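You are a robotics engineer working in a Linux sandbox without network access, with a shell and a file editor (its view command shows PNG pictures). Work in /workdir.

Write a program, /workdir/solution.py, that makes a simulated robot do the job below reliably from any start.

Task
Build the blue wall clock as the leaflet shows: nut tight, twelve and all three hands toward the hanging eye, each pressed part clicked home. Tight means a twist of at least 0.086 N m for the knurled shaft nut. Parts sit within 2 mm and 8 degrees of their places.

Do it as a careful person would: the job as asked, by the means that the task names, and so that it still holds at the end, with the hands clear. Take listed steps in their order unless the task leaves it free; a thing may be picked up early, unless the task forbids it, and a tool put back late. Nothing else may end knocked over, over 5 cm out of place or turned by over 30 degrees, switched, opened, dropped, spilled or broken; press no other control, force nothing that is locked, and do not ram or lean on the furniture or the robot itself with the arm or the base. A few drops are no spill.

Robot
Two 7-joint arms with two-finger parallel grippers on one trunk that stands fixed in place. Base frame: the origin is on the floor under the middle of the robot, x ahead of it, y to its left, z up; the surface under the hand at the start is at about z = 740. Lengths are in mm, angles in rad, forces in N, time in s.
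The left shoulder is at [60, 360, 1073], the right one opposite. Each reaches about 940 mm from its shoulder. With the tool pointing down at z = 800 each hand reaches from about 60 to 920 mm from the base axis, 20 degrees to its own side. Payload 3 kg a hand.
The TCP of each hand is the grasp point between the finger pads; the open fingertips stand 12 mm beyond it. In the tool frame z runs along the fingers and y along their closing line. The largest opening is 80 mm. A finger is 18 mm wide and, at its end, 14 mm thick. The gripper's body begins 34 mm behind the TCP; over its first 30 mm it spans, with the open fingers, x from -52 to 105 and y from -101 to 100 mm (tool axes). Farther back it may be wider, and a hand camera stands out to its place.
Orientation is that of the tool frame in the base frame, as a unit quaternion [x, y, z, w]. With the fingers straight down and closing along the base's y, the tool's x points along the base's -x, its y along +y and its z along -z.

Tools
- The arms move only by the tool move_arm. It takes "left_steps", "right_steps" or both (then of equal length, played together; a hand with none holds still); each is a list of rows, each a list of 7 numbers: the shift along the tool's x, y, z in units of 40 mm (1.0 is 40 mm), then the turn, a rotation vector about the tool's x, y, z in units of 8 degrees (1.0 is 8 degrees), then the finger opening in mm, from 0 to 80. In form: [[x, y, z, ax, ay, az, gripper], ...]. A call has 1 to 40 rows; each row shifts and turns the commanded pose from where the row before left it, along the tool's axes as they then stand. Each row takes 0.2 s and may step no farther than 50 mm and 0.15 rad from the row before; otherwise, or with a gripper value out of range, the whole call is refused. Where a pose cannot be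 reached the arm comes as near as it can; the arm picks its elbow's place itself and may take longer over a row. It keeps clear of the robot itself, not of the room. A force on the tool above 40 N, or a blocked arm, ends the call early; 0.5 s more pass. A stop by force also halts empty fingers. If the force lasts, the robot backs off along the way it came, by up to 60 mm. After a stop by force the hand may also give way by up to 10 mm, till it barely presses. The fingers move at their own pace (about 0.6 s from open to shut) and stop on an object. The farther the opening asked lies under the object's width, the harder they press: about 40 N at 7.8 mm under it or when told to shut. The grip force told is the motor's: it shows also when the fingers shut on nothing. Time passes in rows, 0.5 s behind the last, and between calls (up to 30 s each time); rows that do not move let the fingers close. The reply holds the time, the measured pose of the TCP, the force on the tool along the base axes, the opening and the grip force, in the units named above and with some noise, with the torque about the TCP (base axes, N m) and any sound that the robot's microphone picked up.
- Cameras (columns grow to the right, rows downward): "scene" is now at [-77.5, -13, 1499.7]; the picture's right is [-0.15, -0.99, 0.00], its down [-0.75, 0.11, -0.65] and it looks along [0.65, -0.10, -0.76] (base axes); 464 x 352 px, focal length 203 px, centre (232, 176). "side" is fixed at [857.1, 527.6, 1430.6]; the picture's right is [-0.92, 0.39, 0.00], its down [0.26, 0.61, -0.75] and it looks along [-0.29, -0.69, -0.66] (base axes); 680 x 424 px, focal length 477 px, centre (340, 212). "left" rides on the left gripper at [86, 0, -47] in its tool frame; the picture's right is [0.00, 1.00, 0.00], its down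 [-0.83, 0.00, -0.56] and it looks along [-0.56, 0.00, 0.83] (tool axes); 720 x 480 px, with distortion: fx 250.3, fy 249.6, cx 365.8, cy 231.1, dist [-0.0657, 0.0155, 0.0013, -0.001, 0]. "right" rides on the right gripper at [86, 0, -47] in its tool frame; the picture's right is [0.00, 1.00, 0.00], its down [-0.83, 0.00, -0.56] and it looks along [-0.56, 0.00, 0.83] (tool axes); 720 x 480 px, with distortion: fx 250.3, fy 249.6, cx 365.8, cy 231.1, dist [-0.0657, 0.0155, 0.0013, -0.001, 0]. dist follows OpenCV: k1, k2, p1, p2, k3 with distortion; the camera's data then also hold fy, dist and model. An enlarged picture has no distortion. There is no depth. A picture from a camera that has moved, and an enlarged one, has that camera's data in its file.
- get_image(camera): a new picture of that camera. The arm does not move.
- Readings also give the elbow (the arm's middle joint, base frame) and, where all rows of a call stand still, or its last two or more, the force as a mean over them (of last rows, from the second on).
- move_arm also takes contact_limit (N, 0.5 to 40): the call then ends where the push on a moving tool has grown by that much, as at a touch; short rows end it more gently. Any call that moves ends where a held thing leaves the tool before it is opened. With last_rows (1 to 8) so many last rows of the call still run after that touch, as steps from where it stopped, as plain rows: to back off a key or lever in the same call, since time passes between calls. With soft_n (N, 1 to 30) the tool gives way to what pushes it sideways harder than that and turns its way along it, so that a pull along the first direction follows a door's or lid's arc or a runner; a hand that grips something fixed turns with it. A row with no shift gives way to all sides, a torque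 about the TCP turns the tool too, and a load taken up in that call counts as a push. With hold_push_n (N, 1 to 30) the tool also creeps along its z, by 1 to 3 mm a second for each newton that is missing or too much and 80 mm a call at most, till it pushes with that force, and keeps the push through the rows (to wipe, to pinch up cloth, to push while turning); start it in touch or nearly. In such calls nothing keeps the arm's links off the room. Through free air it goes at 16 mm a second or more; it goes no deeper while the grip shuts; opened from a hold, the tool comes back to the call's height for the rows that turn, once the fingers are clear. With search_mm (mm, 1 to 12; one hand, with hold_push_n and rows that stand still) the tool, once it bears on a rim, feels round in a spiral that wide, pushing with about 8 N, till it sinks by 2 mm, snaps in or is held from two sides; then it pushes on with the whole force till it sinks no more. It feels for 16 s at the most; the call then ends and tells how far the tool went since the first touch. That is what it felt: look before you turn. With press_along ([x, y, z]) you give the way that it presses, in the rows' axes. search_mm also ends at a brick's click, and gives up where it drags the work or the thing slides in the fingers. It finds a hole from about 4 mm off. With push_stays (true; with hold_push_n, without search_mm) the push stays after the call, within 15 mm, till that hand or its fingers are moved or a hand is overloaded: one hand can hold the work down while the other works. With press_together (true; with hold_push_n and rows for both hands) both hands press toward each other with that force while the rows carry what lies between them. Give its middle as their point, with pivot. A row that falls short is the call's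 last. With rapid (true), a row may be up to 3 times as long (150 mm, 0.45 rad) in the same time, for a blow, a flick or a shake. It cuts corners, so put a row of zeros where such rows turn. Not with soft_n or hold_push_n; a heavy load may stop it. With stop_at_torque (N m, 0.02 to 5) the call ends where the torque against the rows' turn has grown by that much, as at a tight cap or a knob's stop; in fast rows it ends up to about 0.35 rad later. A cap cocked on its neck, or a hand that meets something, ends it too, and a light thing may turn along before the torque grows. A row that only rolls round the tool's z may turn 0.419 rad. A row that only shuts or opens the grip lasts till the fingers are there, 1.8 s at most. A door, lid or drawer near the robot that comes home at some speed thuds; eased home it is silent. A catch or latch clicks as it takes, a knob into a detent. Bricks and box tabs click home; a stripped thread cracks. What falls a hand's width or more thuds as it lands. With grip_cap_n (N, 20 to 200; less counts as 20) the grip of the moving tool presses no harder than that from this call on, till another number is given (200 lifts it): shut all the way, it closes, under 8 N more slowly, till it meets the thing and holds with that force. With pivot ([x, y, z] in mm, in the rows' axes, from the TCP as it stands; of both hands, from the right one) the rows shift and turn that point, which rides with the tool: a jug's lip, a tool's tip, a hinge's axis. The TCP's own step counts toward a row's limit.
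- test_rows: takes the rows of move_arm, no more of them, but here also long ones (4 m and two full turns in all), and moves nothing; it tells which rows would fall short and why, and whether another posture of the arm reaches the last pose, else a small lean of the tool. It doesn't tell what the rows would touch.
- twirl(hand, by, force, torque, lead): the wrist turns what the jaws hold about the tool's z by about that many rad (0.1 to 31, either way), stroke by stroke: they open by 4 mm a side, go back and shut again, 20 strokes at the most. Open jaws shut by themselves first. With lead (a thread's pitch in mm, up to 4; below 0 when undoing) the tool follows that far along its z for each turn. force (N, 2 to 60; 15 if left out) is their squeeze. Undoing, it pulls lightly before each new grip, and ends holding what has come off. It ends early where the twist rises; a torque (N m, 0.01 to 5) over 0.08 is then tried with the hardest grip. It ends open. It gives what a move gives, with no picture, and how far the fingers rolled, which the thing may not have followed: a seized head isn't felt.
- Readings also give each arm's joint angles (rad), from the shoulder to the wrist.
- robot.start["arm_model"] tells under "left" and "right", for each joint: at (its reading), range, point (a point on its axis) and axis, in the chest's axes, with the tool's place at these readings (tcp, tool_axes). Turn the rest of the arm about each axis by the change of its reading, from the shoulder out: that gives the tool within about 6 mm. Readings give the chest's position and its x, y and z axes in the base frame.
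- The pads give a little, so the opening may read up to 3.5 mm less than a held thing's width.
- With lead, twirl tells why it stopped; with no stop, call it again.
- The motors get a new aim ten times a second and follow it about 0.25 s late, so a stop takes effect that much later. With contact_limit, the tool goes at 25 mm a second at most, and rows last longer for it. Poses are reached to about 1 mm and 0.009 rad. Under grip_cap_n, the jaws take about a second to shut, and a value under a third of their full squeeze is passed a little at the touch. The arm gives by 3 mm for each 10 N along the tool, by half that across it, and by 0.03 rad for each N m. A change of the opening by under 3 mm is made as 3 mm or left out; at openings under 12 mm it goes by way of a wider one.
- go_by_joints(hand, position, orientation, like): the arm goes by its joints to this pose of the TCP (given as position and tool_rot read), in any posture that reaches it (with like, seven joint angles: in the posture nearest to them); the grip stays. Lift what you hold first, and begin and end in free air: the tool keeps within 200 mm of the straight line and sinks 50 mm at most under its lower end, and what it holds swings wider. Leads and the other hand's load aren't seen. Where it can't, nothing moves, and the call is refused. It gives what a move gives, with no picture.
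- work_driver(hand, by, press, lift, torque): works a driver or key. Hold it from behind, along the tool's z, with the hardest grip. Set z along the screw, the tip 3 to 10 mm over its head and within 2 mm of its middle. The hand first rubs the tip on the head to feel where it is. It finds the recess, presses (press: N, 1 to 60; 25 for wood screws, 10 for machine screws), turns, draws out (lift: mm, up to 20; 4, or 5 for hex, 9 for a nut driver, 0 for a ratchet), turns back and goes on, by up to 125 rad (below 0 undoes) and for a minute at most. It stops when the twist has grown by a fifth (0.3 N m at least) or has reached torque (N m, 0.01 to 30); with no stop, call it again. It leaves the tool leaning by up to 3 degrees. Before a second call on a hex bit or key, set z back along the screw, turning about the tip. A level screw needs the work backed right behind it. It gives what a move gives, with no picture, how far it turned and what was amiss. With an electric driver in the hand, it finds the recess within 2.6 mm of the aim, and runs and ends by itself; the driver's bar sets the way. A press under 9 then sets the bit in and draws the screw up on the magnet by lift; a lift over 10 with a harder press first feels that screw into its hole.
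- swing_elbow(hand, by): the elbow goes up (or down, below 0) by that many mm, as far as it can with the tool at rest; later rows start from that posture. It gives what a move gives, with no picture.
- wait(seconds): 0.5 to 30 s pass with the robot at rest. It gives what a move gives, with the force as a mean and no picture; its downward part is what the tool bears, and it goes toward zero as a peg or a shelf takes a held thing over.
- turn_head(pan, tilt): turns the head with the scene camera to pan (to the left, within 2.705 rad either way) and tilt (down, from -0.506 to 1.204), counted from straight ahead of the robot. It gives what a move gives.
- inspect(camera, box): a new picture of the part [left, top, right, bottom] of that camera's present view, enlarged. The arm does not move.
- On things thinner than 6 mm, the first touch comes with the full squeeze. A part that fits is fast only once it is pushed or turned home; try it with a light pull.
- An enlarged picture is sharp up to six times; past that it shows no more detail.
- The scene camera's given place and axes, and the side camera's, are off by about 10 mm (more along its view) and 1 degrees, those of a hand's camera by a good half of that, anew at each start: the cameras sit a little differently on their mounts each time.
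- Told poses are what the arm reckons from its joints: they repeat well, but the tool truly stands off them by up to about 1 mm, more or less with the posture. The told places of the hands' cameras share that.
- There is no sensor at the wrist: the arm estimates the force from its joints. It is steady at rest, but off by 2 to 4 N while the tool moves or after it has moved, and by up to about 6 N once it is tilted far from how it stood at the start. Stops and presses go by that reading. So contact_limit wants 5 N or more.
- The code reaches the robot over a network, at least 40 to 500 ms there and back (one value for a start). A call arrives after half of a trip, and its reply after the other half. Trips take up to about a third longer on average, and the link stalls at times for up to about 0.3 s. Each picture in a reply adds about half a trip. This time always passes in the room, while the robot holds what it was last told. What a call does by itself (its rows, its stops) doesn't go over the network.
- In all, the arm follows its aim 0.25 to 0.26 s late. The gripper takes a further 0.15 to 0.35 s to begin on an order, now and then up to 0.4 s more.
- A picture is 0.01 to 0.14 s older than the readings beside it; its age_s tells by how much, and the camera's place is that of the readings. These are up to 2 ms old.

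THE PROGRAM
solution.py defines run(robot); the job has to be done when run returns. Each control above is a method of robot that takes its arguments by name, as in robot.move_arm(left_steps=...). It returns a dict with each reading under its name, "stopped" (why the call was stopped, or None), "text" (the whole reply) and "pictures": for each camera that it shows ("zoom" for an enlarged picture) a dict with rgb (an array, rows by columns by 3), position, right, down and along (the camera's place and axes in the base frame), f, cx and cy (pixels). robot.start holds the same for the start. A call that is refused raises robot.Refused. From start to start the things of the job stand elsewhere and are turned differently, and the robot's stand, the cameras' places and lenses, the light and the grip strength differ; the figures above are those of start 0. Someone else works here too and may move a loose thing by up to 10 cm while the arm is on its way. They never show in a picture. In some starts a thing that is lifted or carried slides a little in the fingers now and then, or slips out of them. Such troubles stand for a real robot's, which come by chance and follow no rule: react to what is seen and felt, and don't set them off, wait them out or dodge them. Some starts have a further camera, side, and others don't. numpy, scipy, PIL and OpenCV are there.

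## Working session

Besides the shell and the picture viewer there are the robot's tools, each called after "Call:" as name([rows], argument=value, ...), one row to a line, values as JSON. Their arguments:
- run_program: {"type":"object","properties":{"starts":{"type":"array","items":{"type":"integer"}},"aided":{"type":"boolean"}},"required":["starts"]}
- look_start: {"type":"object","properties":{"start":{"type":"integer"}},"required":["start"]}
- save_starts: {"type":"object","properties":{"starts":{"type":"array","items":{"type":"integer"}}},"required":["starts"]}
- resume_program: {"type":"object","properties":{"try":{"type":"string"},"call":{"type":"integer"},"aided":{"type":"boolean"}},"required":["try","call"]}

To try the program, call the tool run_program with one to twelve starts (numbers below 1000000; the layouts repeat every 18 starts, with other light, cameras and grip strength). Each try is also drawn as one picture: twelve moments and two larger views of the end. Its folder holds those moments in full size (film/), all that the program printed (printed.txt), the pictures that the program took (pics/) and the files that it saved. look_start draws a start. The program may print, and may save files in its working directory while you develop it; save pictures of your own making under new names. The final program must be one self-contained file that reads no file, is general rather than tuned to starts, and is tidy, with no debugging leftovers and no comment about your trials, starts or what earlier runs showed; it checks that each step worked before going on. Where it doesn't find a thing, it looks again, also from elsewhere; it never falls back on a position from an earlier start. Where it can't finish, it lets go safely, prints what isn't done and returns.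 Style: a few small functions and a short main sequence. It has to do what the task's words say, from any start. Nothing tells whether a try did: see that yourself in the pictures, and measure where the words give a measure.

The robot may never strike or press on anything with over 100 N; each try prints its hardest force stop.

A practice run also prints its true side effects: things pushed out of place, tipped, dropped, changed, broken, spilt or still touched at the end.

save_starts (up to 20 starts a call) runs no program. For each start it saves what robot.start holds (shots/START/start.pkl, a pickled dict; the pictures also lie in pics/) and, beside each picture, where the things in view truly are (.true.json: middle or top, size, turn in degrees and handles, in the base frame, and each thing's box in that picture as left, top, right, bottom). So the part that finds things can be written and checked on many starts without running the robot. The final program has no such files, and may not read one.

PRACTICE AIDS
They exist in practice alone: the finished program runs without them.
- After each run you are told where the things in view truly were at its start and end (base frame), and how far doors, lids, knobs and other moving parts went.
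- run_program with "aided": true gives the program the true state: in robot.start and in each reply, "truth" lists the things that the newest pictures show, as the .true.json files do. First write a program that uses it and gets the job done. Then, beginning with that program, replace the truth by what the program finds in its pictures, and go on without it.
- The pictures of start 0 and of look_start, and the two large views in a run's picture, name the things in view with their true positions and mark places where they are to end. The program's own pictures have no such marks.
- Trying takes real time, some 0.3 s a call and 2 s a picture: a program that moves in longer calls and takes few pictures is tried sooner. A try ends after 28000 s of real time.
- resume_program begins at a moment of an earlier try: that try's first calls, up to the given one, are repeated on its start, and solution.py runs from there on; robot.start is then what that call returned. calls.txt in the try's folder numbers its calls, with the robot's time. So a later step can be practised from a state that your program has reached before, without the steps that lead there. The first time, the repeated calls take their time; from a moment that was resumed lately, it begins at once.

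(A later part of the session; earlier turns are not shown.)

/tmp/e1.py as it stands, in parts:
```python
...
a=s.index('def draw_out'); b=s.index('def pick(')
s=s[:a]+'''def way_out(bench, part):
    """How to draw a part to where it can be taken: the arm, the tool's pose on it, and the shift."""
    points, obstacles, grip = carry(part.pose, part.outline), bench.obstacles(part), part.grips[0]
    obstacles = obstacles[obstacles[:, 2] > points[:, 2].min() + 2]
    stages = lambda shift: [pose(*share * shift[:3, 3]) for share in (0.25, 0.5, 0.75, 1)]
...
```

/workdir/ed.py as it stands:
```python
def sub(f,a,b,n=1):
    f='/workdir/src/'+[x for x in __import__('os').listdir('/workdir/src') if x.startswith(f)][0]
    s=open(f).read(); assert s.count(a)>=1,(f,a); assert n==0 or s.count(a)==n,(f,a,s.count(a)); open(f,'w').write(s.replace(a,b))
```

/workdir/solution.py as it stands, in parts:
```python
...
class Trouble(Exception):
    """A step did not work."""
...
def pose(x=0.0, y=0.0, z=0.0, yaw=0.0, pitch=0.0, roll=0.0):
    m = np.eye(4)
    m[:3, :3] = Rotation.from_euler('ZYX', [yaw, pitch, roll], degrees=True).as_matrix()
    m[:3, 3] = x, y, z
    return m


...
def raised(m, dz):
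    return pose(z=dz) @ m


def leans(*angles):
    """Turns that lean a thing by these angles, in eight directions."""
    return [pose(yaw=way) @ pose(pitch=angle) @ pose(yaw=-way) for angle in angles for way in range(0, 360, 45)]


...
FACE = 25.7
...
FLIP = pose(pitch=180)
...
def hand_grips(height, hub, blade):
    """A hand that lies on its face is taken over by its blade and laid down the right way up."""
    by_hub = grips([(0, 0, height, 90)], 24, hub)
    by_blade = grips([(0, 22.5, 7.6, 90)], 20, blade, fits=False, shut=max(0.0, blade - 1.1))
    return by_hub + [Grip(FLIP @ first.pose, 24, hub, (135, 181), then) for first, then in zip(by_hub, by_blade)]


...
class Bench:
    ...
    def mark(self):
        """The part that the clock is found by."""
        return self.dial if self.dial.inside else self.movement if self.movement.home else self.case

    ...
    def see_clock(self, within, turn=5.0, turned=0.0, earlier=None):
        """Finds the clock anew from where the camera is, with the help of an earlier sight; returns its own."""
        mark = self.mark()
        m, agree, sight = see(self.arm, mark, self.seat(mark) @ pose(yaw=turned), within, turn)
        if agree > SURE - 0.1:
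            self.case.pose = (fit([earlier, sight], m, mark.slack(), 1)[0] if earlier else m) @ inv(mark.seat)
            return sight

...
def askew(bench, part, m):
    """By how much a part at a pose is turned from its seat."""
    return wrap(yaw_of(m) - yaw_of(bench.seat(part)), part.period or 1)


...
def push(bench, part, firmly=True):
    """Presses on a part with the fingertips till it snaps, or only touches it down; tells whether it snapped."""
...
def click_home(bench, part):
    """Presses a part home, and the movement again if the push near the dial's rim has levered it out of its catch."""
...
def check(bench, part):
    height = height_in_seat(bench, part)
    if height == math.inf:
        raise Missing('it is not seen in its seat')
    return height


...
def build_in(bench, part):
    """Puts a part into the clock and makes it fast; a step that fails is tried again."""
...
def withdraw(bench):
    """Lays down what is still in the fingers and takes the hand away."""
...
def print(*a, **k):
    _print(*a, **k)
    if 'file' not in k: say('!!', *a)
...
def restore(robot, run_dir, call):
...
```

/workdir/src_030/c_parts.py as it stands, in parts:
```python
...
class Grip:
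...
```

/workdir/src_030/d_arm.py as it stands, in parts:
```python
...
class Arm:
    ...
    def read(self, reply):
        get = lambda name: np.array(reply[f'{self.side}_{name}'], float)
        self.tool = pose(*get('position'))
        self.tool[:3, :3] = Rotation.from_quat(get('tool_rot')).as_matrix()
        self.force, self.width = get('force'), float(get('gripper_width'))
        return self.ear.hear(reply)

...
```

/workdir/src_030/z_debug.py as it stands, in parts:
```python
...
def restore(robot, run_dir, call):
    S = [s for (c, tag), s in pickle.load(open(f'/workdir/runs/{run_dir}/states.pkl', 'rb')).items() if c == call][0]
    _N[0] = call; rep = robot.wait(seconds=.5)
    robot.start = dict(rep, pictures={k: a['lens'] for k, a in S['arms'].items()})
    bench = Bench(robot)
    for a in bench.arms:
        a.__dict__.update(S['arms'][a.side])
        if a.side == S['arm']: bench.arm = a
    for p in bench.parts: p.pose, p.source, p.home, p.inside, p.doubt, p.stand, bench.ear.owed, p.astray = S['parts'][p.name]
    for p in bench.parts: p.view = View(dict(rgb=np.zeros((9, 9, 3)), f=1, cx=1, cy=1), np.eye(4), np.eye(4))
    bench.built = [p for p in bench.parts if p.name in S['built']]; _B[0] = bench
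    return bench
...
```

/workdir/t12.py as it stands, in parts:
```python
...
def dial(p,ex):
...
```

```bash
cd /workdir; sed 's/|//g' /tmp/t48.txt | awk '{v=($5<870)?"low":"high"; k=$3" "v; a[k]=a[k]" "$14"("int($16)")"} END{for(k in a) print k":", a[k],"\n"}'; sed 's/|//g' /tmp/t48.txt | awk '$14<0.6 || $16>6 || $16<-6' | cut -c1-140
```

```text
short low:  0.56(13) 0.87(13) 0.82(14) 0.82(14) 0.73(14) 0.84(14) 0.48(0) 0.63(0) 0.53(0) 0.24(-7) 0.35(-6) 0.42(-6) 0.47(-6) 0.35(40) 0.55(-6) 0.34(41) 0.34(41) 0.35(41) 0.61(-6) 0.34(40) 0.74(0) 0.21(-7) 0.48(0) 0.55(0) 0.76(0) 0.55(0) 0.39(0) 0.35(0) 0.42(0) 0.76(0) 0.77(0) 0.65(0) 0.52(0) 0.19(6) 0.87(0) 0.45(0) 0.81(0) 0.81(0) 0.35(40) 0.77(0) 0.40(0) 0.44(-1) 0.61(0) 0.58(0) 0.34(1) 0.77(0) 0.77(0) 0.77(0) 

long high:  0.85(7) 0.88(13) 0.88(7) 0.88(13) 0.95(8) 0.95(13) 0.96(7) 0.91(13) 0.89(13) 

long low:  0.80(0) 0.95(0) 0.81(-2) 0.69(6) 0.75(7) 0.66(7) 0.64(6) 0.68(7) 0.66(6) 0.57(7) 0.57(6) 0.85(7) 0.66(6) 0.64(7) 0.64(6) 0.58(7) 0.66(7) 0.68(6) 0.65(6) 0.66(7) 0.42(6) 0.68(6) 0.54(7) 0.65(0) 0.88(0) 0.86(13) 0.86(13) 0.91(13) 0.90(13) 0.86(13) 0.93(13) 0.91(14) 0.92(14) 0.93(13) 0.88(13) 0.92(13) 0.86(0) 0.86(0) 0.88(0) 0.89(0) 0.86(0) 0.78(1) 0.91(0) 0.77(0) 0.86(0) 0.39(0) 0.81(0) 0.84(0) 0.85(0) 0.89(0) 0.86(0) 0.86(0) 0.89(0) 0.82(1) 0.86(0) 0.86(0) 0.55(0) 0.89(0) 0.92(0) 0.86(0) 0.85(0) 

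short high:  0.79(14) 0.79(13) 0.79(14) 0.79(14) 0.87(14) 0.85(14) 0.82(14) 0.85(14) 0.87(14) 0.89(14) 0.90(14) 0.90(14) 0.90(14) 0.90(14) 0.87(14) 0.79(0) 0.13(26) 0.68(-6) 0.69(-6) 0.81(-6) 0.73(-6) 0.81(-6) 0.73(-6) 0.74(-6) 0.82(-6) 0.18(26) 0.81(0) 0.19(57) 0.77(0) 0.65(0) 

sweep high:  0.30(-6) 0.34(-6) 0.09(18) 0.20(-3) 0.94(0) 0.30(0) 0.88(0) 

sweep low:  0.94(0) 0.91(0) 0.88(0) 0.92(0) 0.08(2) 0.94(0) 0.94(0) 0.92(0) 0.94(2) 0.92(0) 0.94(0) 0.16(36) 0.94(1) 0.94(0) 0.73(0) 0.94(0) 0.95(1) 0.95(0) 0.94(0) 0.94(0) 0.92(0) 0.94(1) 0.71(-31) 0.69(-35) 0.72(-29) 0.89(-178) 0.50(-3) 0.52(-3) 0.94(0) 0.73(0) 0.94(0) 0.94(0) 0.91(1) 0.23(0) 0.95(1) 0.92(1) 0.94(0) 0.94(0) 0.94(0) 

026_start402 #857 short tz 819   0.56 yaw   13.9 xy 0.6 z -1.5 0.1s   0.56 yaw   13.9 xy 0.6 z -1.5 0.2s
026_start402 #879 short tz 879   0.79 yaw   14.1 xy 0.8 z  0.3 0.1s   0.79 yaw   14.1 xy 0.8 z  0.3 0.2s
026_start402 #885 short tz 914   0.79 yaw   13.9 xy 0.8 z -0.1 0.1s   0.79 yaw   13.9 xy 0.8 z -0.1 0.1s
026_start402 #906 short tz 879   0.79 yaw   14.0 xy 0.5 z -1.5 0.1s   0.79 yaw   14.0 xy 0.5 z -1.5 0.2s
026_start402 #912 short tz 915   0.79 yaw   14.0 xy 0.5 z -1.5 0.1s   0.79 yaw   14.0 xy 0.5 z -1.5 0.2s
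026_start402 #936 short tz 880   0.87 yaw   14.1 xy 0.8 z  0.2 0.1s   0.87 yaw   14.1 xy 0.8 z  0.2 0.2s
026_start402 #952 short tz 818   0.87 yaw   13.8 xy 1.3 z -0.7 0.1s   0.87 yaw   13.8 xy 1.3 z -0.7 0.2s
026_start402 #973 short tz 879   0.85 yaw   14.1 xy 0.9 z  0.5 0.1s   0.85 yaw   14.1 xy 0.9 z  0.5 0.2s
026_start402 #979 short tz 915   0.82 yaw   14.0 xy 0.6 z -0.2 0.1s   0.82 yaw   14.0 xy 0.6 z -0.2 0.2s
026_start402 #1002 short tz 878   0.85 yaw   14.2 xy 0.6 z  0.2 0.1s   0.85 yaw   14.2 xy 0.6 z  0.2 0.2s
026_start402 #1008 short tz 914   0.87 yaw   14.1 xy 0.7 z  0.6 0.1s   0.87 yaw   14.1 xy 0.7 z  0.6 0.2s
026_start402 #1030 short tz 878   0.89 yaw   14.2 xy 0.6 z  0.2 0.1s   0.89 yaw   14.2 xy 0.6 z  0.2 0.2s
026_start402 #1047 short tz 816   0.82 yaw   14.8 xy 0.3 z -0.7 0.1s   0.82 yaw   14.8 xy 0.3 z -0.7 0.2s
026_start402 #1068 short tz 880   0.90 yaw   14.5 xy 0.9 z  1.0 0.1s   0.90 yaw   14.5 xy 0.9 z  1.0 0.2s
026_start402 #1074 short tz 914   0.90 yaw   14.5 xy 0.9 z  1.3 0.1s   0.90 yaw   14.5 xy 0.9 z  1.3 0.2s
026_start402 #1090 short tz 826   0.82 yaw   14.3 xy 1.2 z -0.1 0.1s   0.82 yaw   14.3 xy 1.2 z -0.1 0.2s
026_start402 #1111 short tz 880   0.90 yaw   14.5 xy 0.9 z  0.8 0.1s   0.90 yaw   14.5 xy 0.9 z  0.8 0.2s
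026_start402 #1128 short tz 823   0.73 yaw   14.9 xy 0.5 z -1.4 0.1s   0.73 yaw   14.9 xy 0.5 z -1.4 0.2s
026_start402 #1149 short tz 880   0.90 yaw   14.4 xy 0.7 z  0.3 0.1s   0.90 yaw   14.4 xy 0.7 z  0.3 0.2s
026_start402 #1155 short tz 915   0.87 yaw   14.4 xy 0.8 z  1.1 0.1s   0.87 yaw   14.4 xy 0.8 z  1.1 0.2s
026_start402 #1169 short tz 822   0.84 yaw   14.4 xy 1.1 z -0.1 0.1s   0.84 yaw   14.4 xy 1.1 z -0.1 0.2s
026_start403 #611 short tz 820   0.48 yaw    0.1 xy 1.0 z  1.8 0.1s   0.48 yaw    0.1 xy 1.0 z  1.8 0.2s
026_start407 #670 sweep tz 880   0.30 yaw   -6.9 xy 1.5 z -1.2 0.1s   0.30 yaw   -6.9 xy 1.5 z -1.2 0.2s
026_start407 #673 sweep tz 880   0.34 yaw   -6.6 xy 1.4 z  0.5 0.1s   0.34 yaw   -6.6 xy 1.4 z  0.5 0.2s
026_start408 #828 short tz 821   0.53 yaw   -0.5 xy 1.1 z -2.4 0.1s   0.53 yaw   -0.5 xy 1.1 z -2.4 0.2s
026_start409 #589 short tz 845   0.24 yaw   -7.0 xy 0.1 z -2.5 0.1s   0.24 yaw   -7.0 xy 0.1 z -2.5 0.2s
026_start409 #592 short tz 880   0.21 yaw    3.2 xy 1.0 z  1.6 0.1s   0.13 yaw   26.4 xy 1.1 z  3.5 0.2s
026_start409 #760 short tz 820   0.35 yaw   -6.6 xy 1.3 z -0.6 0.1s   0.35 yaw   -6.6 xy 1.3 z -0.6 0.2s
026_start409 #774 short tz 821   0.42 yaw   -6.2 xy 0.8 z  0.9 0.1s   0.42 yaw   -6.2 xy 0.8 z  0.9 0.2s
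026_start409 #780 short tz 856   0.47 yaw   -6.5 xy 1.1 z  2.6 0.1s   0.47 yaw   -6.5 xy 1.1 z  2.6 0.2s
026_start409 #794 short tz 821   0.27 yaw   -7.1 xy 1.0 z  1.0 0.1s   0.35 yaw   40.5 xy 1.2 z -0.6 0.2s
026_start409 #797 short tz 880   0.68 yaw   -6.5 xy 0.9 z -4.6 0.1s   0.68 yaw   -6.5 xy 0.9 z -4.6 0.2s
026_start409 #816 short tz 828   0.55 yaw   -6.3 xy 0.7 z -1.7 0.1s   0.55 yaw   -6.3 xy 0.7 z -1.7 0.2s
026_start409 #832 short tz 822   0.32 yaw   -7.0 xy 1.0 z -1.2 0.1s   0.34 yaw   41.3 xy 1.1 z -0.5 0.2s
026_start409 #835 short tz 880   0.69 yaw   -6.4 xy 0.9 z -4.0 0.1s   0.69 yaw   -6.4 xy 0.9 z -4.0 0.2s
026_start409 #841 short tz 916   0.81 yaw   -6.4 xy 0.9 z -5.2 0.1s   0.81 yaw   -6.4 xy 0.9 z -5.2 0.2s
026_start409 #855 short tz 820   0.31 yaw  -20.2 xy 1.1 z -0.7 0.1s   0.34 yaw   41.3 xy 1.2 z -0.8 0.2s
026_start409 #858 short tz 880   0.73 yaw   -6.4 xy 0.9 z -4.5 0.1s   0.73 yaw   -6.4 xy 0.9 z -4.5 0.2s
026_start409 #864 short tz 914   0.81 yaw   -6.3 xy 0.8 z -4.9 0.1s   0.81 yaw   -6.3 xy 0.8 z -4.9 0.2s
026_start409 #878 short tz 822   0.32 yaw   -6.8 xy 1.0 z -1.5 0.1s   0.35 yaw   41.8 xy 1.1 z -0.4 0.2s
026_start409 #881 short tz 880   0.73 yaw   -6.5 xy 1.0 z -4.8 0.1s   0.73 yaw   -6.5 xy 1.0 z -4.8 0.2s
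026_start409 #896 short tz 820   0.61 yaw   -6.4 xy 0.7 z -1.7 0.1s   0.61 yaw   -6.4 xy 0.7 z -1.7 0.2s
026_start409 #911 short tz 821   0.32 yaw   -6.9 xy 1.0 z -1.4 0.1s   0.34 yaw   40.9 xy 1.1 z -0.4 0.2s
026_start409 #914 short tz 881   0.74 yaw   -6.3 xy 0.9 z -4.1 0.1s   0.74 yaw   -6.3 xy 0.9 z -4.1 0.2s
026_start409 #920 short tz 916   0.82 yaw   -6.4 xy 1.0 z -5.0 0.1s   0.82 yaw   -6.4 xy 1.0 z -5.0 0.2s
026_start409 #1001 long  tz 822   0.69 yaw    6.8 xy 1.0 z -0.6 0.1s   0.69 yaw    6.8 xy 1.0 z -0.6 0.2s
026_start409 #1019 long  tz 825   0.75 yaw    7.0 xy 0.7 z -2.6 0.1s   0.75 yaw    7.0 xy 0.7 z -2.6 0.2s
026_start409 #1033 long  tz 824   0.66 yaw    7.0 xy 0.7 z -2.2 0.1s   0.66 yaw    7.0 xy 0.7 z -2.2 0.2s
026_start409 #1039 long  tz 858   0.64 yaw    6.8 xy 0.3 z -1.1 0.1s   0.64 yaw    6.8 xy 0.3 z -1.1 0.2s
026_start409 #1053 long  tz 824   0.68 yaw    7.0 xy 0.7 z -2.3 0.1s   0.68 yaw    7.0 xy 0.7 z -2.3 0.2s
026_start409 #1071 long  tz 820   0.66 yaw    6.7 xy 0.8 z -0.9 0.1s   0.66 yaw    6.7 xy 0.8 z -0.9 0.2s
026_start409 #1085 long  tz 825   0.57 yaw    7.1 xy 0.8 z -2.5 0.1s   0.57 yaw    7.1 xy 0.8 z -2.5 0.3s
026_start409 #1091 long  tz 860   0.57 yaw    6.9 xy 0.2 z -1.0 0.1s   0.57 yaw    6.9 xy 0.2 z -1.0 0.3s
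026_start409 #1106 long  tz 825   0.85 yaw    7.0 xy 0.2 z -1.1 0.1s   0.85 yaw    7.0 xy 0.2 z -1.1 0.3s
026_start409 #1112 long  tz 860   0.66 yaw    6.9 xy 1.0 z -0.5 0.1s   0.66 yaw    6.9 xy 1.0 z -0.5 0.2s
026_start409 #1126 long  tz 825   0.64 yaw    7.1 xy 0.8 z -2.3 0.1s   0.64 yaw    7.1 xy 0.8 z -2.3 0.2s
026_start409 #1144 long  tz 834   0.64 yaw    6.4 xy 1.2 z -0.2 0.1s   0.64 yaw    6.4 xy 1.2 z -0.2 0.2s
026_start409 #1158 long  tz 824   0.58 yaw    7.1 xy 0.8 z -2.4 0.1s   0.58 yaw    7.1 xy 0.8 z -2.4 0.2s
026_start409 #1164 long  tz 860   0.66 yaw    7.0 xy 0.9 z -2.6 0.1s   0.66 yaw    7.0 xy 0.9 z -2.6 0.3s
026_start409 #1178 long  tz 824   0.68 yaw    6.8 xy 0.8 z -2.5 0.1s   0.68 yaw    6.8 xy 0.8 z -2.5 0.3s
026_start409 #1184 long  tz 859   0.65 yaw    6.8 xy 0.9 z -2.6 0.1s   0.65 yaw    6.8 xy 0.9 z -2.6 0.3s
026_start409 #1198 long  tz 824   0.66 yaw    7.0 xy 0.7 z -2.2 0.1s   0.66 yaw    7.0 xy 0.7 z -2.2 0.2s
026_start409 #1217 long  tz 825   0.42 yaw    6.4 xy 1.3 z -0.1 0.1s   0.42 yaw    6.4 xy 1.3 z -0.1 0.2s
026_start409 #1231 long  tz 825   0.68 yaw    6.9 xy 0.7 z -2.1 0.1s   0.68 yaw    6.9 xy 0.7 z -2.1 0.2s
026_start409 #1237 long  tz 859   0.54 yaw    7.2 xy 1.0 z  2.1 0.1s   0.54 yaw    7.2 xy 1.0 z  2.1 0.2s
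026_start411 #716 short tz 848   0.23 yaw   -7.5 xy 0.1 z -1.9 0.1s   0.21 yaw   -7.5 xy 0.9 z -0.5 0.2s
026_start411 #719 short tz 880   0.23 yaw    6.6 xy 1.3 z  4.4 0.1s   0.18 yaw   26.2 xy 1.0 z  3.7 0.2s
026_start411 #790 short tz 821   0.48 yaw    0.2 xy 0.7 z -2.3 0.1s   0.48 yaw    0.2 xy 0.7 z -2.3 0.2s
026_start411 #845 long  tz 823   0.86 yaw   13.9 xy 0.7 z -0.9 0.1s   0.86 yaw   13.9 xy 0.7 z -0.9 0.2s
026_start411 #859 long  tz 826   0.86 yaw   13.8 xy 0.2 z -1.6 0.1s   0.86 yaw   13.8 xy 0.2 z -1.6 0.2s
026_start411 #865 long  tz 861   0.91 yaw   13.7 xy 0.1 z -1.4 0.1s   0.91 yaw   13.7 xy 0.1 z -1.4 0.2s
026_start411 #880 long  tz 826   0.90 yaw   13.7 xy 0.4 z -1.7 0.1s   0.90 yaw   13.7 xy 0.4 z -1.7 0.2s
026_start411 #948 long  tz 825   0.86 yaw   13.6 xy 0.7 z -2.0 0.1s   0.86 yaw   13.6 xy 0.7 z -2.0 0.2s
026_start411 #964 long  tz 880   0.85 yaw    7.1 xy 0.4 z -1.4 0.1s   0.85 yaw    7.1 xy 0.4 z -1.4 0.2s
026_start411 #970 long  tz 916   0.88 yaw   13.7 xy 1.0 z -4.0 0.1s   0.88 yaw   13.7 xy 1.0 z -4.0 0.2s
026_start411 #986 long  tz 881   0.88 yaw    7.2 xy 0.3 z -1.3 0.1s   0.88 yaw    7.2 xy 0.3 z -1.3 0.2s
026_start411 #992 long  tz 916   0.88 yaw   13.8 xy 0.0 z -2.2 0.1s   0.88 yaw   13.8 xy 0.0 z -2.2 0.2s
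026_start411 #1007 long  tz 826   0.93 yaw   13.7 xy 0.1 z -1.3 0.1s   0.93 yaw   13.7 xy 0.1 z -1.3 0.2s
026_start411 #1029 long  tz 829   0.91 yaw   14.1 xy 1.1 z -2.0 0.1s   0.91 yaw   14.1 xy 1.1 z -2.0 0.3s
026_start411 #1046 long  tz 879   0.95 yaw    8.4 xy 0.2 z -1.9 0.1s   0.95 yaw    8.4 xy 0.2 z -1.9 0.3s
026_start411 #1052 long  tz 915   0.95 yaw   13.8 xy 0.1 z -1.9 0.1s   0.95 yaw   13.8 xy 0.1 z -1.9 0.3s
026_start411 #1068 long  tz 881   0.96 yaw    7.3 xy 0.3 z -1.7 0.1s   0.96 yaw    7.3 xy 0.3 z -1.7 0.2s
026_start411 #1074 long  tz 915   0.91 yaw   13.8 xy 0.2 z -2.1 0.1s   0.91 yaw   13.8 xy 0.2 z -2.1 0.2s
026_start411 #1098 long  tz 879   0.89 yaw   13.9 xy 0.1 z -1.3 0.1s   0.89 yaw   13.9 xy 0.1 z -1.3 0.2s
026_start411 #1113 long  tz 829   0.92 yaw   14.0 xy 1.1 z -2.0 0.1s   0.92 yaw   14.0 xy 1.1 z -2.0 0.2s
026_start411 #1127 long  tz 825   0.93 yaw   13.8 xy 0.9 z -1.0 0.1s   0.93 yaw   13.8 xy 0.9 z -1.0 0.2s
026_start411 #1133 long  tz 860   0.88 yaw   13.7 xy 0.5 z -0.8 0.1s   0.88 yaw   13.7 xy 0.5 z -0.8 0.2s
026_start411 #1147 long  tz 825   0.92 yaw   13.8 xy 0.2 z -1.6 0.1s   0.92 yaw   13.8 xy 0.2 z -1.6 0.2s
026_start411 #1171 sweep tz 847   0.08 yaw    2.3 xy 1.0 z  0.6 0.1s   0.08 yaw    2.3 xy 1.0 z  0.6 0.2s
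026_start411 #1174 sweep tz 881   0.09 yaw   18.6 xy 1.4 z  1.8 0.1s   0.09 yaw   18.6 xy 1.4 z  1.8 0.2s
026_start412 #652 short tz 821   0.55 yaw    0.3 xy 0.9 z -2.8 0.1s   0.55 yaw    0.3 xy 0.9 z -2.8 0.2s
027_start505 #801 short tz 818   0.55 yaw   -0.6 xy 0.9 z -2.4 0.1s   0.55 yaw   -0.6 xy 0.9 z -2.4 0.2s
027_start507 #679 short tz 821   0.39 yaw   -0.3 xy 1.0 z  0.1 0.1s   0.39 yaw   -0.3 xy 1.0 z  0.1 0.2s
027_start508 #839 short tz 820   0.35 yaw    0.0 xy 1.2 z -0.4 0.1s   0.35 yaw    0.0 xy 1.2 z -0.4 0.2s
027_start509 #785 short tz 820   0.42 yaw   -0.4 xy 0.9 z -1.6 0.1s   0.42 yaw   -0.4 xy 0.9 z -1.6 0.2s
027_start509 #856 sweep tz 848   0.12 yaw    8.0 xy 1.3 z -0.9 0.1s   0.16 yaw   36.2 xy 1.0 z -3.3 0.2s
027_start509 #859 sweep tz 880   0.20 yaw   -3.6 xy 1.6 z  0.9 0.1s   0.20 yaw   -3.6 xy 1.6 z  0.9 0.2s
027_start515 #721 long  tz 824   0.39 yaw   -0.6 xy 1.1 z -1.2 0.1s   0.39 yaw   -0.6 xy 1.1 z -1.2 0.2s
028_start609 #1166 short tz 820   0.52 yaw    0.3 xy 0.8 z -1.8 0.1s   0.52 yaw    0.3 xy 0.8 z -1.8 0.2s
028_start612 #893 short tz 846   0.19 yaw    6.2 xy 0.1 z -1.4 0.1s   0.19 yaw    6.2 xy 0.1 z -1.4 0.2s
028_start612 #896 short tz 879   0.18 yaw   -6.8 xy 1.0 z  3.4 0.1s   0.19 yaw   57.8 xy 0.9 z  3.1 0.2s
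028_start615 #590 short tz 822   0.52 yaw    1.0 xy 1.0 z -2.0 0.1s   0.45 yaw    0.1 xy 1.1 z  2.7 0.2s
030_start713 #679 sweep tz 828   0.41 yaw  -14.7 xy 1.0 z -1.4 0.1s   0.71 yaw  -31.1 xy 1.1 z -1.4 0.2s
030_start713 #718 sweep tz 863   0.47 yaw    3.9 xy 1.0 z -1.8 0.1s   0.69 yaw  -35.1 xy 0.1 z -0.5 0.2s
030_start713 #761 sweep tz 862   0.67 yaw  -28.5 xy 1.1 z -2.1 0.1s   0.72 yaw  -29.0 xy 1.0 z -2.1 0.2s
030_start713 #881 sweep tz 828   0.50 yaw    4.3 xy 0.1 z -0.5 0.1s   0.89 yaw -178.2 xy 0.1 z -0.5 0.2s
030_start713 #925 sweep tz 862   0.50 yaw   -3.8 xy 0.9 z  1.5 0.1s   0.50 yaw   -3.8 xy 0.9 z  1.5 0.2s
030_start713 #971 sweep tz 863   0.52 yaw   -3.8 xy 0.9 z  1.8 0.1s   0.52 yaw   -3.8 xy 0.9 z  1.8 0.2s
030_start714 #606 short tz 821   0.32 yaw   -0.4 xy 0.9 z  1.4 0.1s   0.35 yaw   40.1 xy 1.1 z -0.6 0.2s
030_start716 #598 short tz 821   0.40 yaw   -0.0 xy 0.1 z  0.9 0.1s   0.40 yaw   -0.0 xy 0.1 z  0.9 0.2s
030_start717 #590 short tz 819   0.44 yaw   -1.0 xy 0.1 z  1.1 0.1s   0.44 yaw   -1.0 xy 0.1 z  1.1 0.2s
030_start718 #635 sweep tz 826   0.23 yaw    0.2 xy 1.6 z  1.9 0.1s   0.23 yaw    0.2 xy 1.6 z  1.9 0.2s
030_start718 #638 sweep tz 879   0.30 yaw   -0.2 xy 1.7 z -1.7 0.1s   0.30 yaw   -0.2 xy 1.7 z -1.7 0.2s
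030_start719 #533 short tz 820   0.58 yaw    0.3 xy 1.2 z -0.3 0.1s   0.58 yaw    0.3 xy 1.2 z -0.3 0.2s
030_start719 #561 long  tz 824   0.55 yaw    0.2 xy 0.4 z  1.2 0.1s   0.55 yaw    0.2 xy 0.4 z  1.2 0.2s
030_start720 #602 short tz 819   0.34 yaw    1.2 xy 1.4 z -1.2 0.1s   0.34 yaw    1.2 xy 1.4 z -1.2 0.2s
```

```bash
cd /workdir; cat mx.sh mk.sh; python3 - <<'E'
from ed import sub
sub('c_p', "grips=hand_grips(10.5, 7.4, 0.6), seat=pose(z=FACE + 16.7), hover=5, push=((0, 0, 1.9), 0), **hand)",
           "grips=hand_grips(10.9, 7.4, 0.6), seat=pose(z=FACE + 16.7), hover=5, push=((4.5, 0, 1.9), 0), **hand)")
sub('c_p', "lies=leans(14) + [pose(roll=-3.5) @ FLIP, pose(pitch=90), pose(pitch=-90)])",
           "lies=leans(14) + [pose(yaw=180), pose(roll=-3.5) @ FLIP, pose(pitch=90), pose(pitch=-90)])")
sub('f_', '''    for _ in range(2):
        if bench.ear.owed:
            part.home |= push(bench, part)
        if bench.ear.owed and part.home and bench.dial.inside and part is not bench.bezel:
            push(bench, bench.dial)
    if not part.home:
        raise Trouble('it has not clicked')
    bench.ear.owed = 0
''', '''    for _ in range(1 if part.tight else 2):
        if bench.ear.owed:
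            part.home |= push(bench, part)
        if bench.ear.owed and part.home and bench.dial.inside and part is not bench.bezel:
            push(bench, bench.dial)
    if part.home:
        bench.ear.owed = 0
''')
sub('f_', '''        if again or part is bench.bezel or not bench.see_clock(4):''', '''        if again or part.tight or part is bench.bezel or not bench.see_clock(4):''')
sub('f_', '''raised(seat, part.rim / 2), 1, 25 if part.tight else 5,''', '''raised(seat, part.rim / 2), 1, 180 if part.tight else 5,''')
sub('f_', '''        check(bench, part)
        if bench.ear.owed:
            click_home(bench, part)
            check(bench, part)
        if part.tight and abs(askew(bench, part, part.pose)) > 8:
            raise Trouble('it does not point to twelve')
''', '''        check(bench, part)
        part.home |= not bench.ear.owed
        if bench.ear.owed and not crooked(bench, part):
            click_home(bench, part)
            check(bench, part)
        if bench.ear.owed or crooked(bench, part):
            part.inside = part.home or not part.tight
            raise Trouble('it does not point to twelve' if crooked(bench, part) else 'it has not clicked')
''')
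sub('f_', '''def fasten(bench, part):''', '''def crooked(bench, part):
    """Whether a hand points too far from twelve; one that is still loose is held to a narrower mark."""
    return part.tight and abs(askew(bench, part, part.pose)) > (8 if part.home else 5)


def fasten(bench, part):''')
E
cat > y12.py <<'E'
def main(robot):
    bench = restore(robot, '030_start713', 677)
    bench.ear.owed -= 1
    try:
        for part in bench.parts[len(bench.built):]: build_in(bench, part)
        print('The clock is built.')
    except (Trouble, Stuck) as e: print('stopped', e)
    withdraw(bench)
E
./mx.sh; OMP_NUM_THREADS=1 python3 mock2.py | sort | uniq -c | head; ./mx.sh y12.py; tail -12 solution.py; sed -n 675,679p runs/030_start713/calls.txt | cut -c1-100
```

```text
#!/bin/bash
cd /workdir; cat src/[a-f]_*.py src/z_debug.py "$@" > solution.py; python3 -m py_compile solution.py
#!/bin/bash
cat "$@" > /workdir/solution.py
      1 0 596s 326 calls span 775 cpu 0 movR68 batR35 rubR51 diaL43 braR58 nutR50 stuR59 stuR25 stuL41 DRAG[-40, 20] diaL39 stuL48 shoR42 lonR34 sweR34 bezR36
      1 1 552s 311 calls span 729 cpu 0 movL32 batL34 rubL23 diaL27 braL23 nutL24 stuL28 stuR33 stuR32 stuR26 shoR33 lonR32 sweR31 bezR34
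      1 10 594s 333 calls span 775 cpu 0 DRAG[-40, 30] casL42 movL49 batL39 rubL38 diaL39 braL37 nutL38 DRAG[-40, 10] diaL34 stuL45 stuL35 stuL30 stuL35 shoL35 lonL62 sweR75 bezR35
      1 11 584s 333 calls span 775 cpu 0 movL43 batL39 rubL39 diaL36 braL39 nutL40 DRAG[-40, 20] diaL32 stuL43 stuL35 stuL30 stuL35 shoL36 lonL66 DRAG[-30, -20] diaL29 sweR52 bezR35
      1 12 560s 310 calls span 693 cpu 0 movL29 batL73 rubL20 diaL25 braL20 nutL21 stuL24 stuL31 stuL23 stuL31 shoL29 lonL31 sweL32 bezL39
      1 13 551s 311 calls span 775 cpu 0 movL27 batL38 rubL25 diaL32 braL25 nutL25 stuL48 stuL32 stuL31 stuL37 shoL33 lonL34 sweL35 bezR52
      1 14 559s 311 calls span 775 cpu 0 movL38 batL49 rubL24 diaL29 braL24 nutL24 stuL28 stuL33 stuL27 stuL33 shoL32 lonL33 sweL34 bezR53
      1 15 554s 311 calls span 754 cpu 0 movL28 batL33 rubL23 diaL27 braL24 nutL24 stuL30 stuR31 stuR30 stuR24 shoR30 lonR29 sweR28 bezR35
      1 16 570s 310 calls span 713 cpu 0 movL36 batL29 rubL19 diaL36 braL19 nutL20 stuL23 stuL27 stuL25 stuL29 shoL37 lonL38 sweL38 bezL34
      1 17 552s 311 calls span 775 cpu 0 movL38 batL30 rubL25 diaL30 braL25 nutL25 stuL46 stuL33 stuL29 stuL34 shoL34 lonL35 sweL36 bezR38
def run(robot):
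    try: main(Spy(robot))
    except BaseException: say(traceback.format_exc()); raise
main = _run
def main(robot):
    bench = restore(robot, '030_start713', 677)
    bench.ear.owed -= 1
    try:
        for part in bench.parts[len(bench.built):]: build_in(bench, part)
        print('The clock is built.')
    except (Trouble, Stuck) as e: print('stopped', e)
    withdraw(bench)
675 931.0 s move_arm
676 933.1 s move_arm
677 934.2 s move_arm
678 934.5 s inspect
679 935.0 s inspect
```

```bash
cd /workdir; cp solution.py /tmp/keep.py; ./mx.sh; OMP_NUM_THREADS=1 python3 mock2.py | grep -c "is built"; cp /tmp/keep.py solution.py
```

```text
18
```

Call:
resume_program(try="030_start713", call=677)

```text
start 713: the program crashed; ended at 936 s after 1 calls; force stops 1, the hardest at 43 N; side effects: none; picture: runs/031_start713/film.png
truly, at the start (base frame, mm): wooden clock case middle [765.0, 64.0, 751.0], turned -86.0 degrees; rubber shaft washer middle [547.0, 230.0, 760.0], turned -80.0 degrees; blue dial pan middle [761.0, 248.0, 760.0], turned -94.0 degrees; brass shaft washer middle [556.0, 176.0, 760.0], turned -80.0 degrees; quartz clock movement middle [543.0, -3.0, 759.0], turned -135.0 degrees; clock battery middle [595.0, 170.0, 756.0], turned -90.0 degrees; knurled shaft nut middle [566.0, 122.0, 762.0], turned -80.0 degrees; hour stud middle [569.0, -92.0, 761.0], turned -87.0 degrees; hour stud middle [526.0, -95.0, 761.0], turned -87.0 degrees; hour stud middle [572.0, -136.0, 761.0], turned -87.0 degrees; hour stud middle [528.0, -139.0, 761.0], turned -87.0 degrees; short clock hand middle [545.0, -191.0, 760.0], turned -87.0 degrees; long clock hand middle [557.0, -245.0, 760.0], turned -87.0 degrees; sweep hand middle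 [556.0, -300.0, 761.0], turned -87.0 degrees; glazed clock bezel middle [736.0, -150.0, 747.0], turned -41.0 degrees; hands board middle [553.0, -205.0, 750.0], turned -87.0 degrees
truly, at the end (base frame, mm): wooden clock case middle [698.0, 64.0, 751.0], turned -84.0 degrees; rubber shaft washer middle [685.0, 63.0, 763.0], turned -92.0 degrees; blue dial pan middle [685.0, 63.0, 772.0], turned -85.0 degrees; brass shaft washer middle [684.0, 63.0, 766.0], turned -91.0 degrees; quartz clock movement middle [690.0, 64.0, 764.0], turned -84.0 degrees; clock battery middle [666.0, 61.0, 754.0], turned -85.0 degrees; knurled shaft nut middle [685.0, 63.0, 769.0], turned -102.0 degrees; hour stud middle [634.0, 59.0, 766.0], turned -36.0 degrees; hour stud middle [680.0, 114.0, 766.0], turned -126.0 degrees; hour stud middle [689.0, 13.0, 766.0], turned -127.0 degrees; hour stud middle [735.0, 68.0, 766.0], turned -35.0 degrees; short clock hand middle [699.0, 64.0, 775.0], turned -85.0 degrees; long clock hand middle [708.0, 65.0, 778.0], turned -84.0 degrees; sweep hand middle [703.0, 55.0, 782.0], turned -114.0 degrees; glazed clock bezel middle [736.0, -150.0, 747.0], turned -41.0 degrees; dial rest middle [762.0, 249.0, 746.0], turned -94.0 degrees
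Traceback (most recent call last):
  File "solution.py", line 1710, in run
    try: main(Spy(robot))
         ~~~~^^^^^^^^^^^^
  File "solution.py", line 1717, in main
    for part in bench.parts[len(bench.built):]: build_in(bench, part)
                                                ~~~~~~~~^^^^^^^^^^^^^
  File "solution.py", line 1672, in g
    _STATES[_N[0], tag] = _state(bench); pickle.dump(_STATES, open('states.pkl', 'wb'))
                          ~~~~~~^^^^^^^
  File "solution.py", line 1665, in _state
    arms={a.side: dict(mount=a.mount, opening=a.opening, lens={k: v for k, v in a.lens.items() if k != 'rgb'}, grasp=a.grasp, held_width=a.held_width, hold=a.hold and a.hold.__dict__ | dict(then=None)) for a in bench.arms})
                                                                                                                                                                       ^^^^^^^^^^^^^^^
AttributeError: 'dict' object has no attribute '__dict__'. Did you mean: '__dir__'?
```

```bash
cd /workdir; python3 - <<'E'
s=open('src/z_debug.py').read()
old="        a.__dict__.update(S['arms'][a.side])\n"
assert old in s
if 'a.hold = a.hold and Grip' not in s:
    s=s.replace(old, old+"        a.hold = a.hold and Grip(**a.hold)\n")
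open('src/z_debug.py','w').write(s)
E
./mx.sh y12.py; diff -r src src_030 | head -80
```

```text
diff -r src/c_parts.py src_030/c_parts.py
136c136
<                 lies=leans(14) + [pose(yaw=180), pose(roll=-3.5) @ FLIP, pose(pitch=90), pose(pitch=-90)])
---
>                 lies=leans(14) + [pose(roll=-3.5) @ FLIP, pose(pitch=90), pose(pitch=-90)])
168c168
<              grips=hand_grips(10.9, 7.4, 0.6), seat=pose(z=FACE + 16.7), hover=5, push=((4.5, 0, 1.9), 0), **hand),
---
>              grips=hand_grips(10.5, 7.4, 0.6), seat=pose(z=FACE + 16.7), hover=5, push=((0, 0, 1.9), 0), **hand),
diff -r src/f_steps.py src_030/f_steps.py
226c226
<     for _ in range(1 if part.tight else 2):
---
>     for _ in range(2):
231,232c231,233
<     if part.home:
<         bench.ear.owed = 0
---
>     if not part.home:
>         raise Trouble('it has not clicked')
>     bench.ear.owed = 0
264c265
<         if again or part.tight or part is bench.bezel or not bench.see_clock(4):
---
>         if again or part is bench.bezel or not bench.see_clock(4):
267c268
<         m, agree, _ = see(bench.arm, part, raised(seat, part.rim / 2), 1, 180 if part.tight else 5,
---
>         m, agree, _ = see(bench.arm, part, raised(seat, part.rim / 2), 1, 25 if part.tight else 5,
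284,288d284
< def crooked(bench, part):
<     """Whether a hand points too far from twelve; one that is still loose is held to a narrower mark."""
<     return part.tight and abs(askew(bench, part, part.pose)) > (8 if part.home else 5)
< 
< 
298,299c294
<         part.home |= not bench.ear.owed
<         if bench.ear.owed and not crooked(bench, part):
---
>         if bench.ear.owed:
302,304c297,298
<         if bench.ear.owed or crooked(bench, part):
<             part.inside = part.home or not part.tight
<             raise Trouble('it does not point to twelve' if crooked(bench, part) else 'it has not clicked')
---
>         if part.tight and abs(askew(bench, part, part.pose)) > 8:
>             raise Trouble('it does not point to twelve')
diff -r src/z_debug.py src_030/z_debug.py
105d104
<         a.hold = a.hold and Grip(**a.hold)
```

Call:
resume_program(try="030_start713", call=677)

```text
start 713: the program ran to its end; ended at 1201 s after 149 calls; force stops 0; side effects: none; picture: runs/032_start713/film.png
truly, at the start (base frame, mm): wooden clock case middle [765.0, 64.0, 751.0], turned -86.0 degrees; rubber shaft washer middle [547.0, 230.0, 760.0], turned -80.0 degrees; blue dial pan middle [761.0, 248.0, 760.0], turned -94.0 degrees; brass shaft washer middle [556.0, 176.0, 760.0], turned -80.0 degrees; quartz clock movement middle [543.0, -3.0, 759.0], turned -135.0 degrees; clock battery middle [595.0, 170.0, 756.0], turned -90.0 degrees; knurled shaft nut middle [566.0, 122.0, 762.0], turned -80.0 degrees; hour stud middle [569.0, -92.0, 761.0], turned -87.0 degrees; hour stud middle [526.0, -95.0, 761.0], turned -87.0 degrees; hour stud middle [572.0, -136.0, 761.0], turned -87.0 degrees; hour stud middle [528.0, -139.0,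 761.0], turned -87.0 degrees; short clock hand middle [545.0, -191.0, 760.0], turned -87.0 degrees; long clock hand middle [557.0, -245.0, 760.0], turned -87.0 degrees; sweep hand middle [556.0, -300.0, 761.0], turned -87.0 degrees; glazed clock bezel middle [736.0, -150.0, 747.0], turned -41.0 degrees; hands board middle [553.0, -205.0, 750.0], turned -87.0 degrees
truly, at the end (base frame, mm): wooden clock case middle [699.0, 64.0, 751.0], turned -86.0 degrees; blue dial pan middle [685.0, 64.0, 772.0], turned -87.0 degrees; brass shaft washer middle [685.0, 64.0, 766.0], turned -93.0 degrees; knurled shaft nut middle [685.0, 64.0, 769.0], turned -104.0 degrees; hour stud middle [634.0, 61.0, 766.0], turned -38.0 degrees; hour stud middle [682.0, 115.0, 766.0], turned -128.0 degrees; hour stud middle [688.0, 13.0, 766.0], turned -129.0 degrees; hour stud middle [736.0, 67.0, 766.0], turned -37.0 degrees; short clock hand middle [700.0, 64.0, 775.0], turned -87.0 degrees; long clock hand middle [709.0, 65.0, 778.0], turned -86.0 degrees; sweep hand middle [705.0, 64.0, 782.0], turned -88.0 degrees; glazed clock bezel middle [685.0, 64.0, 782.0], turned 94.0 degrees; damaged dark wheel middle [620.0, -470.0, 787.0], turned -90.0 degrees; knurled pillar nut middle [685.0, -573.0, 827.0], turned -90.0 degrees; long diver strap middle [625.0, 519.0, 761.0], turned -90.0 degrees; short diver strap middle [627.0, 591.0, 762.0], turned -90.0 degrees
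sweep hand: it does not point to twelve
bezel: it did not go in
bezel: it did not go in
bezel: it did not go in
The clock is built.
```

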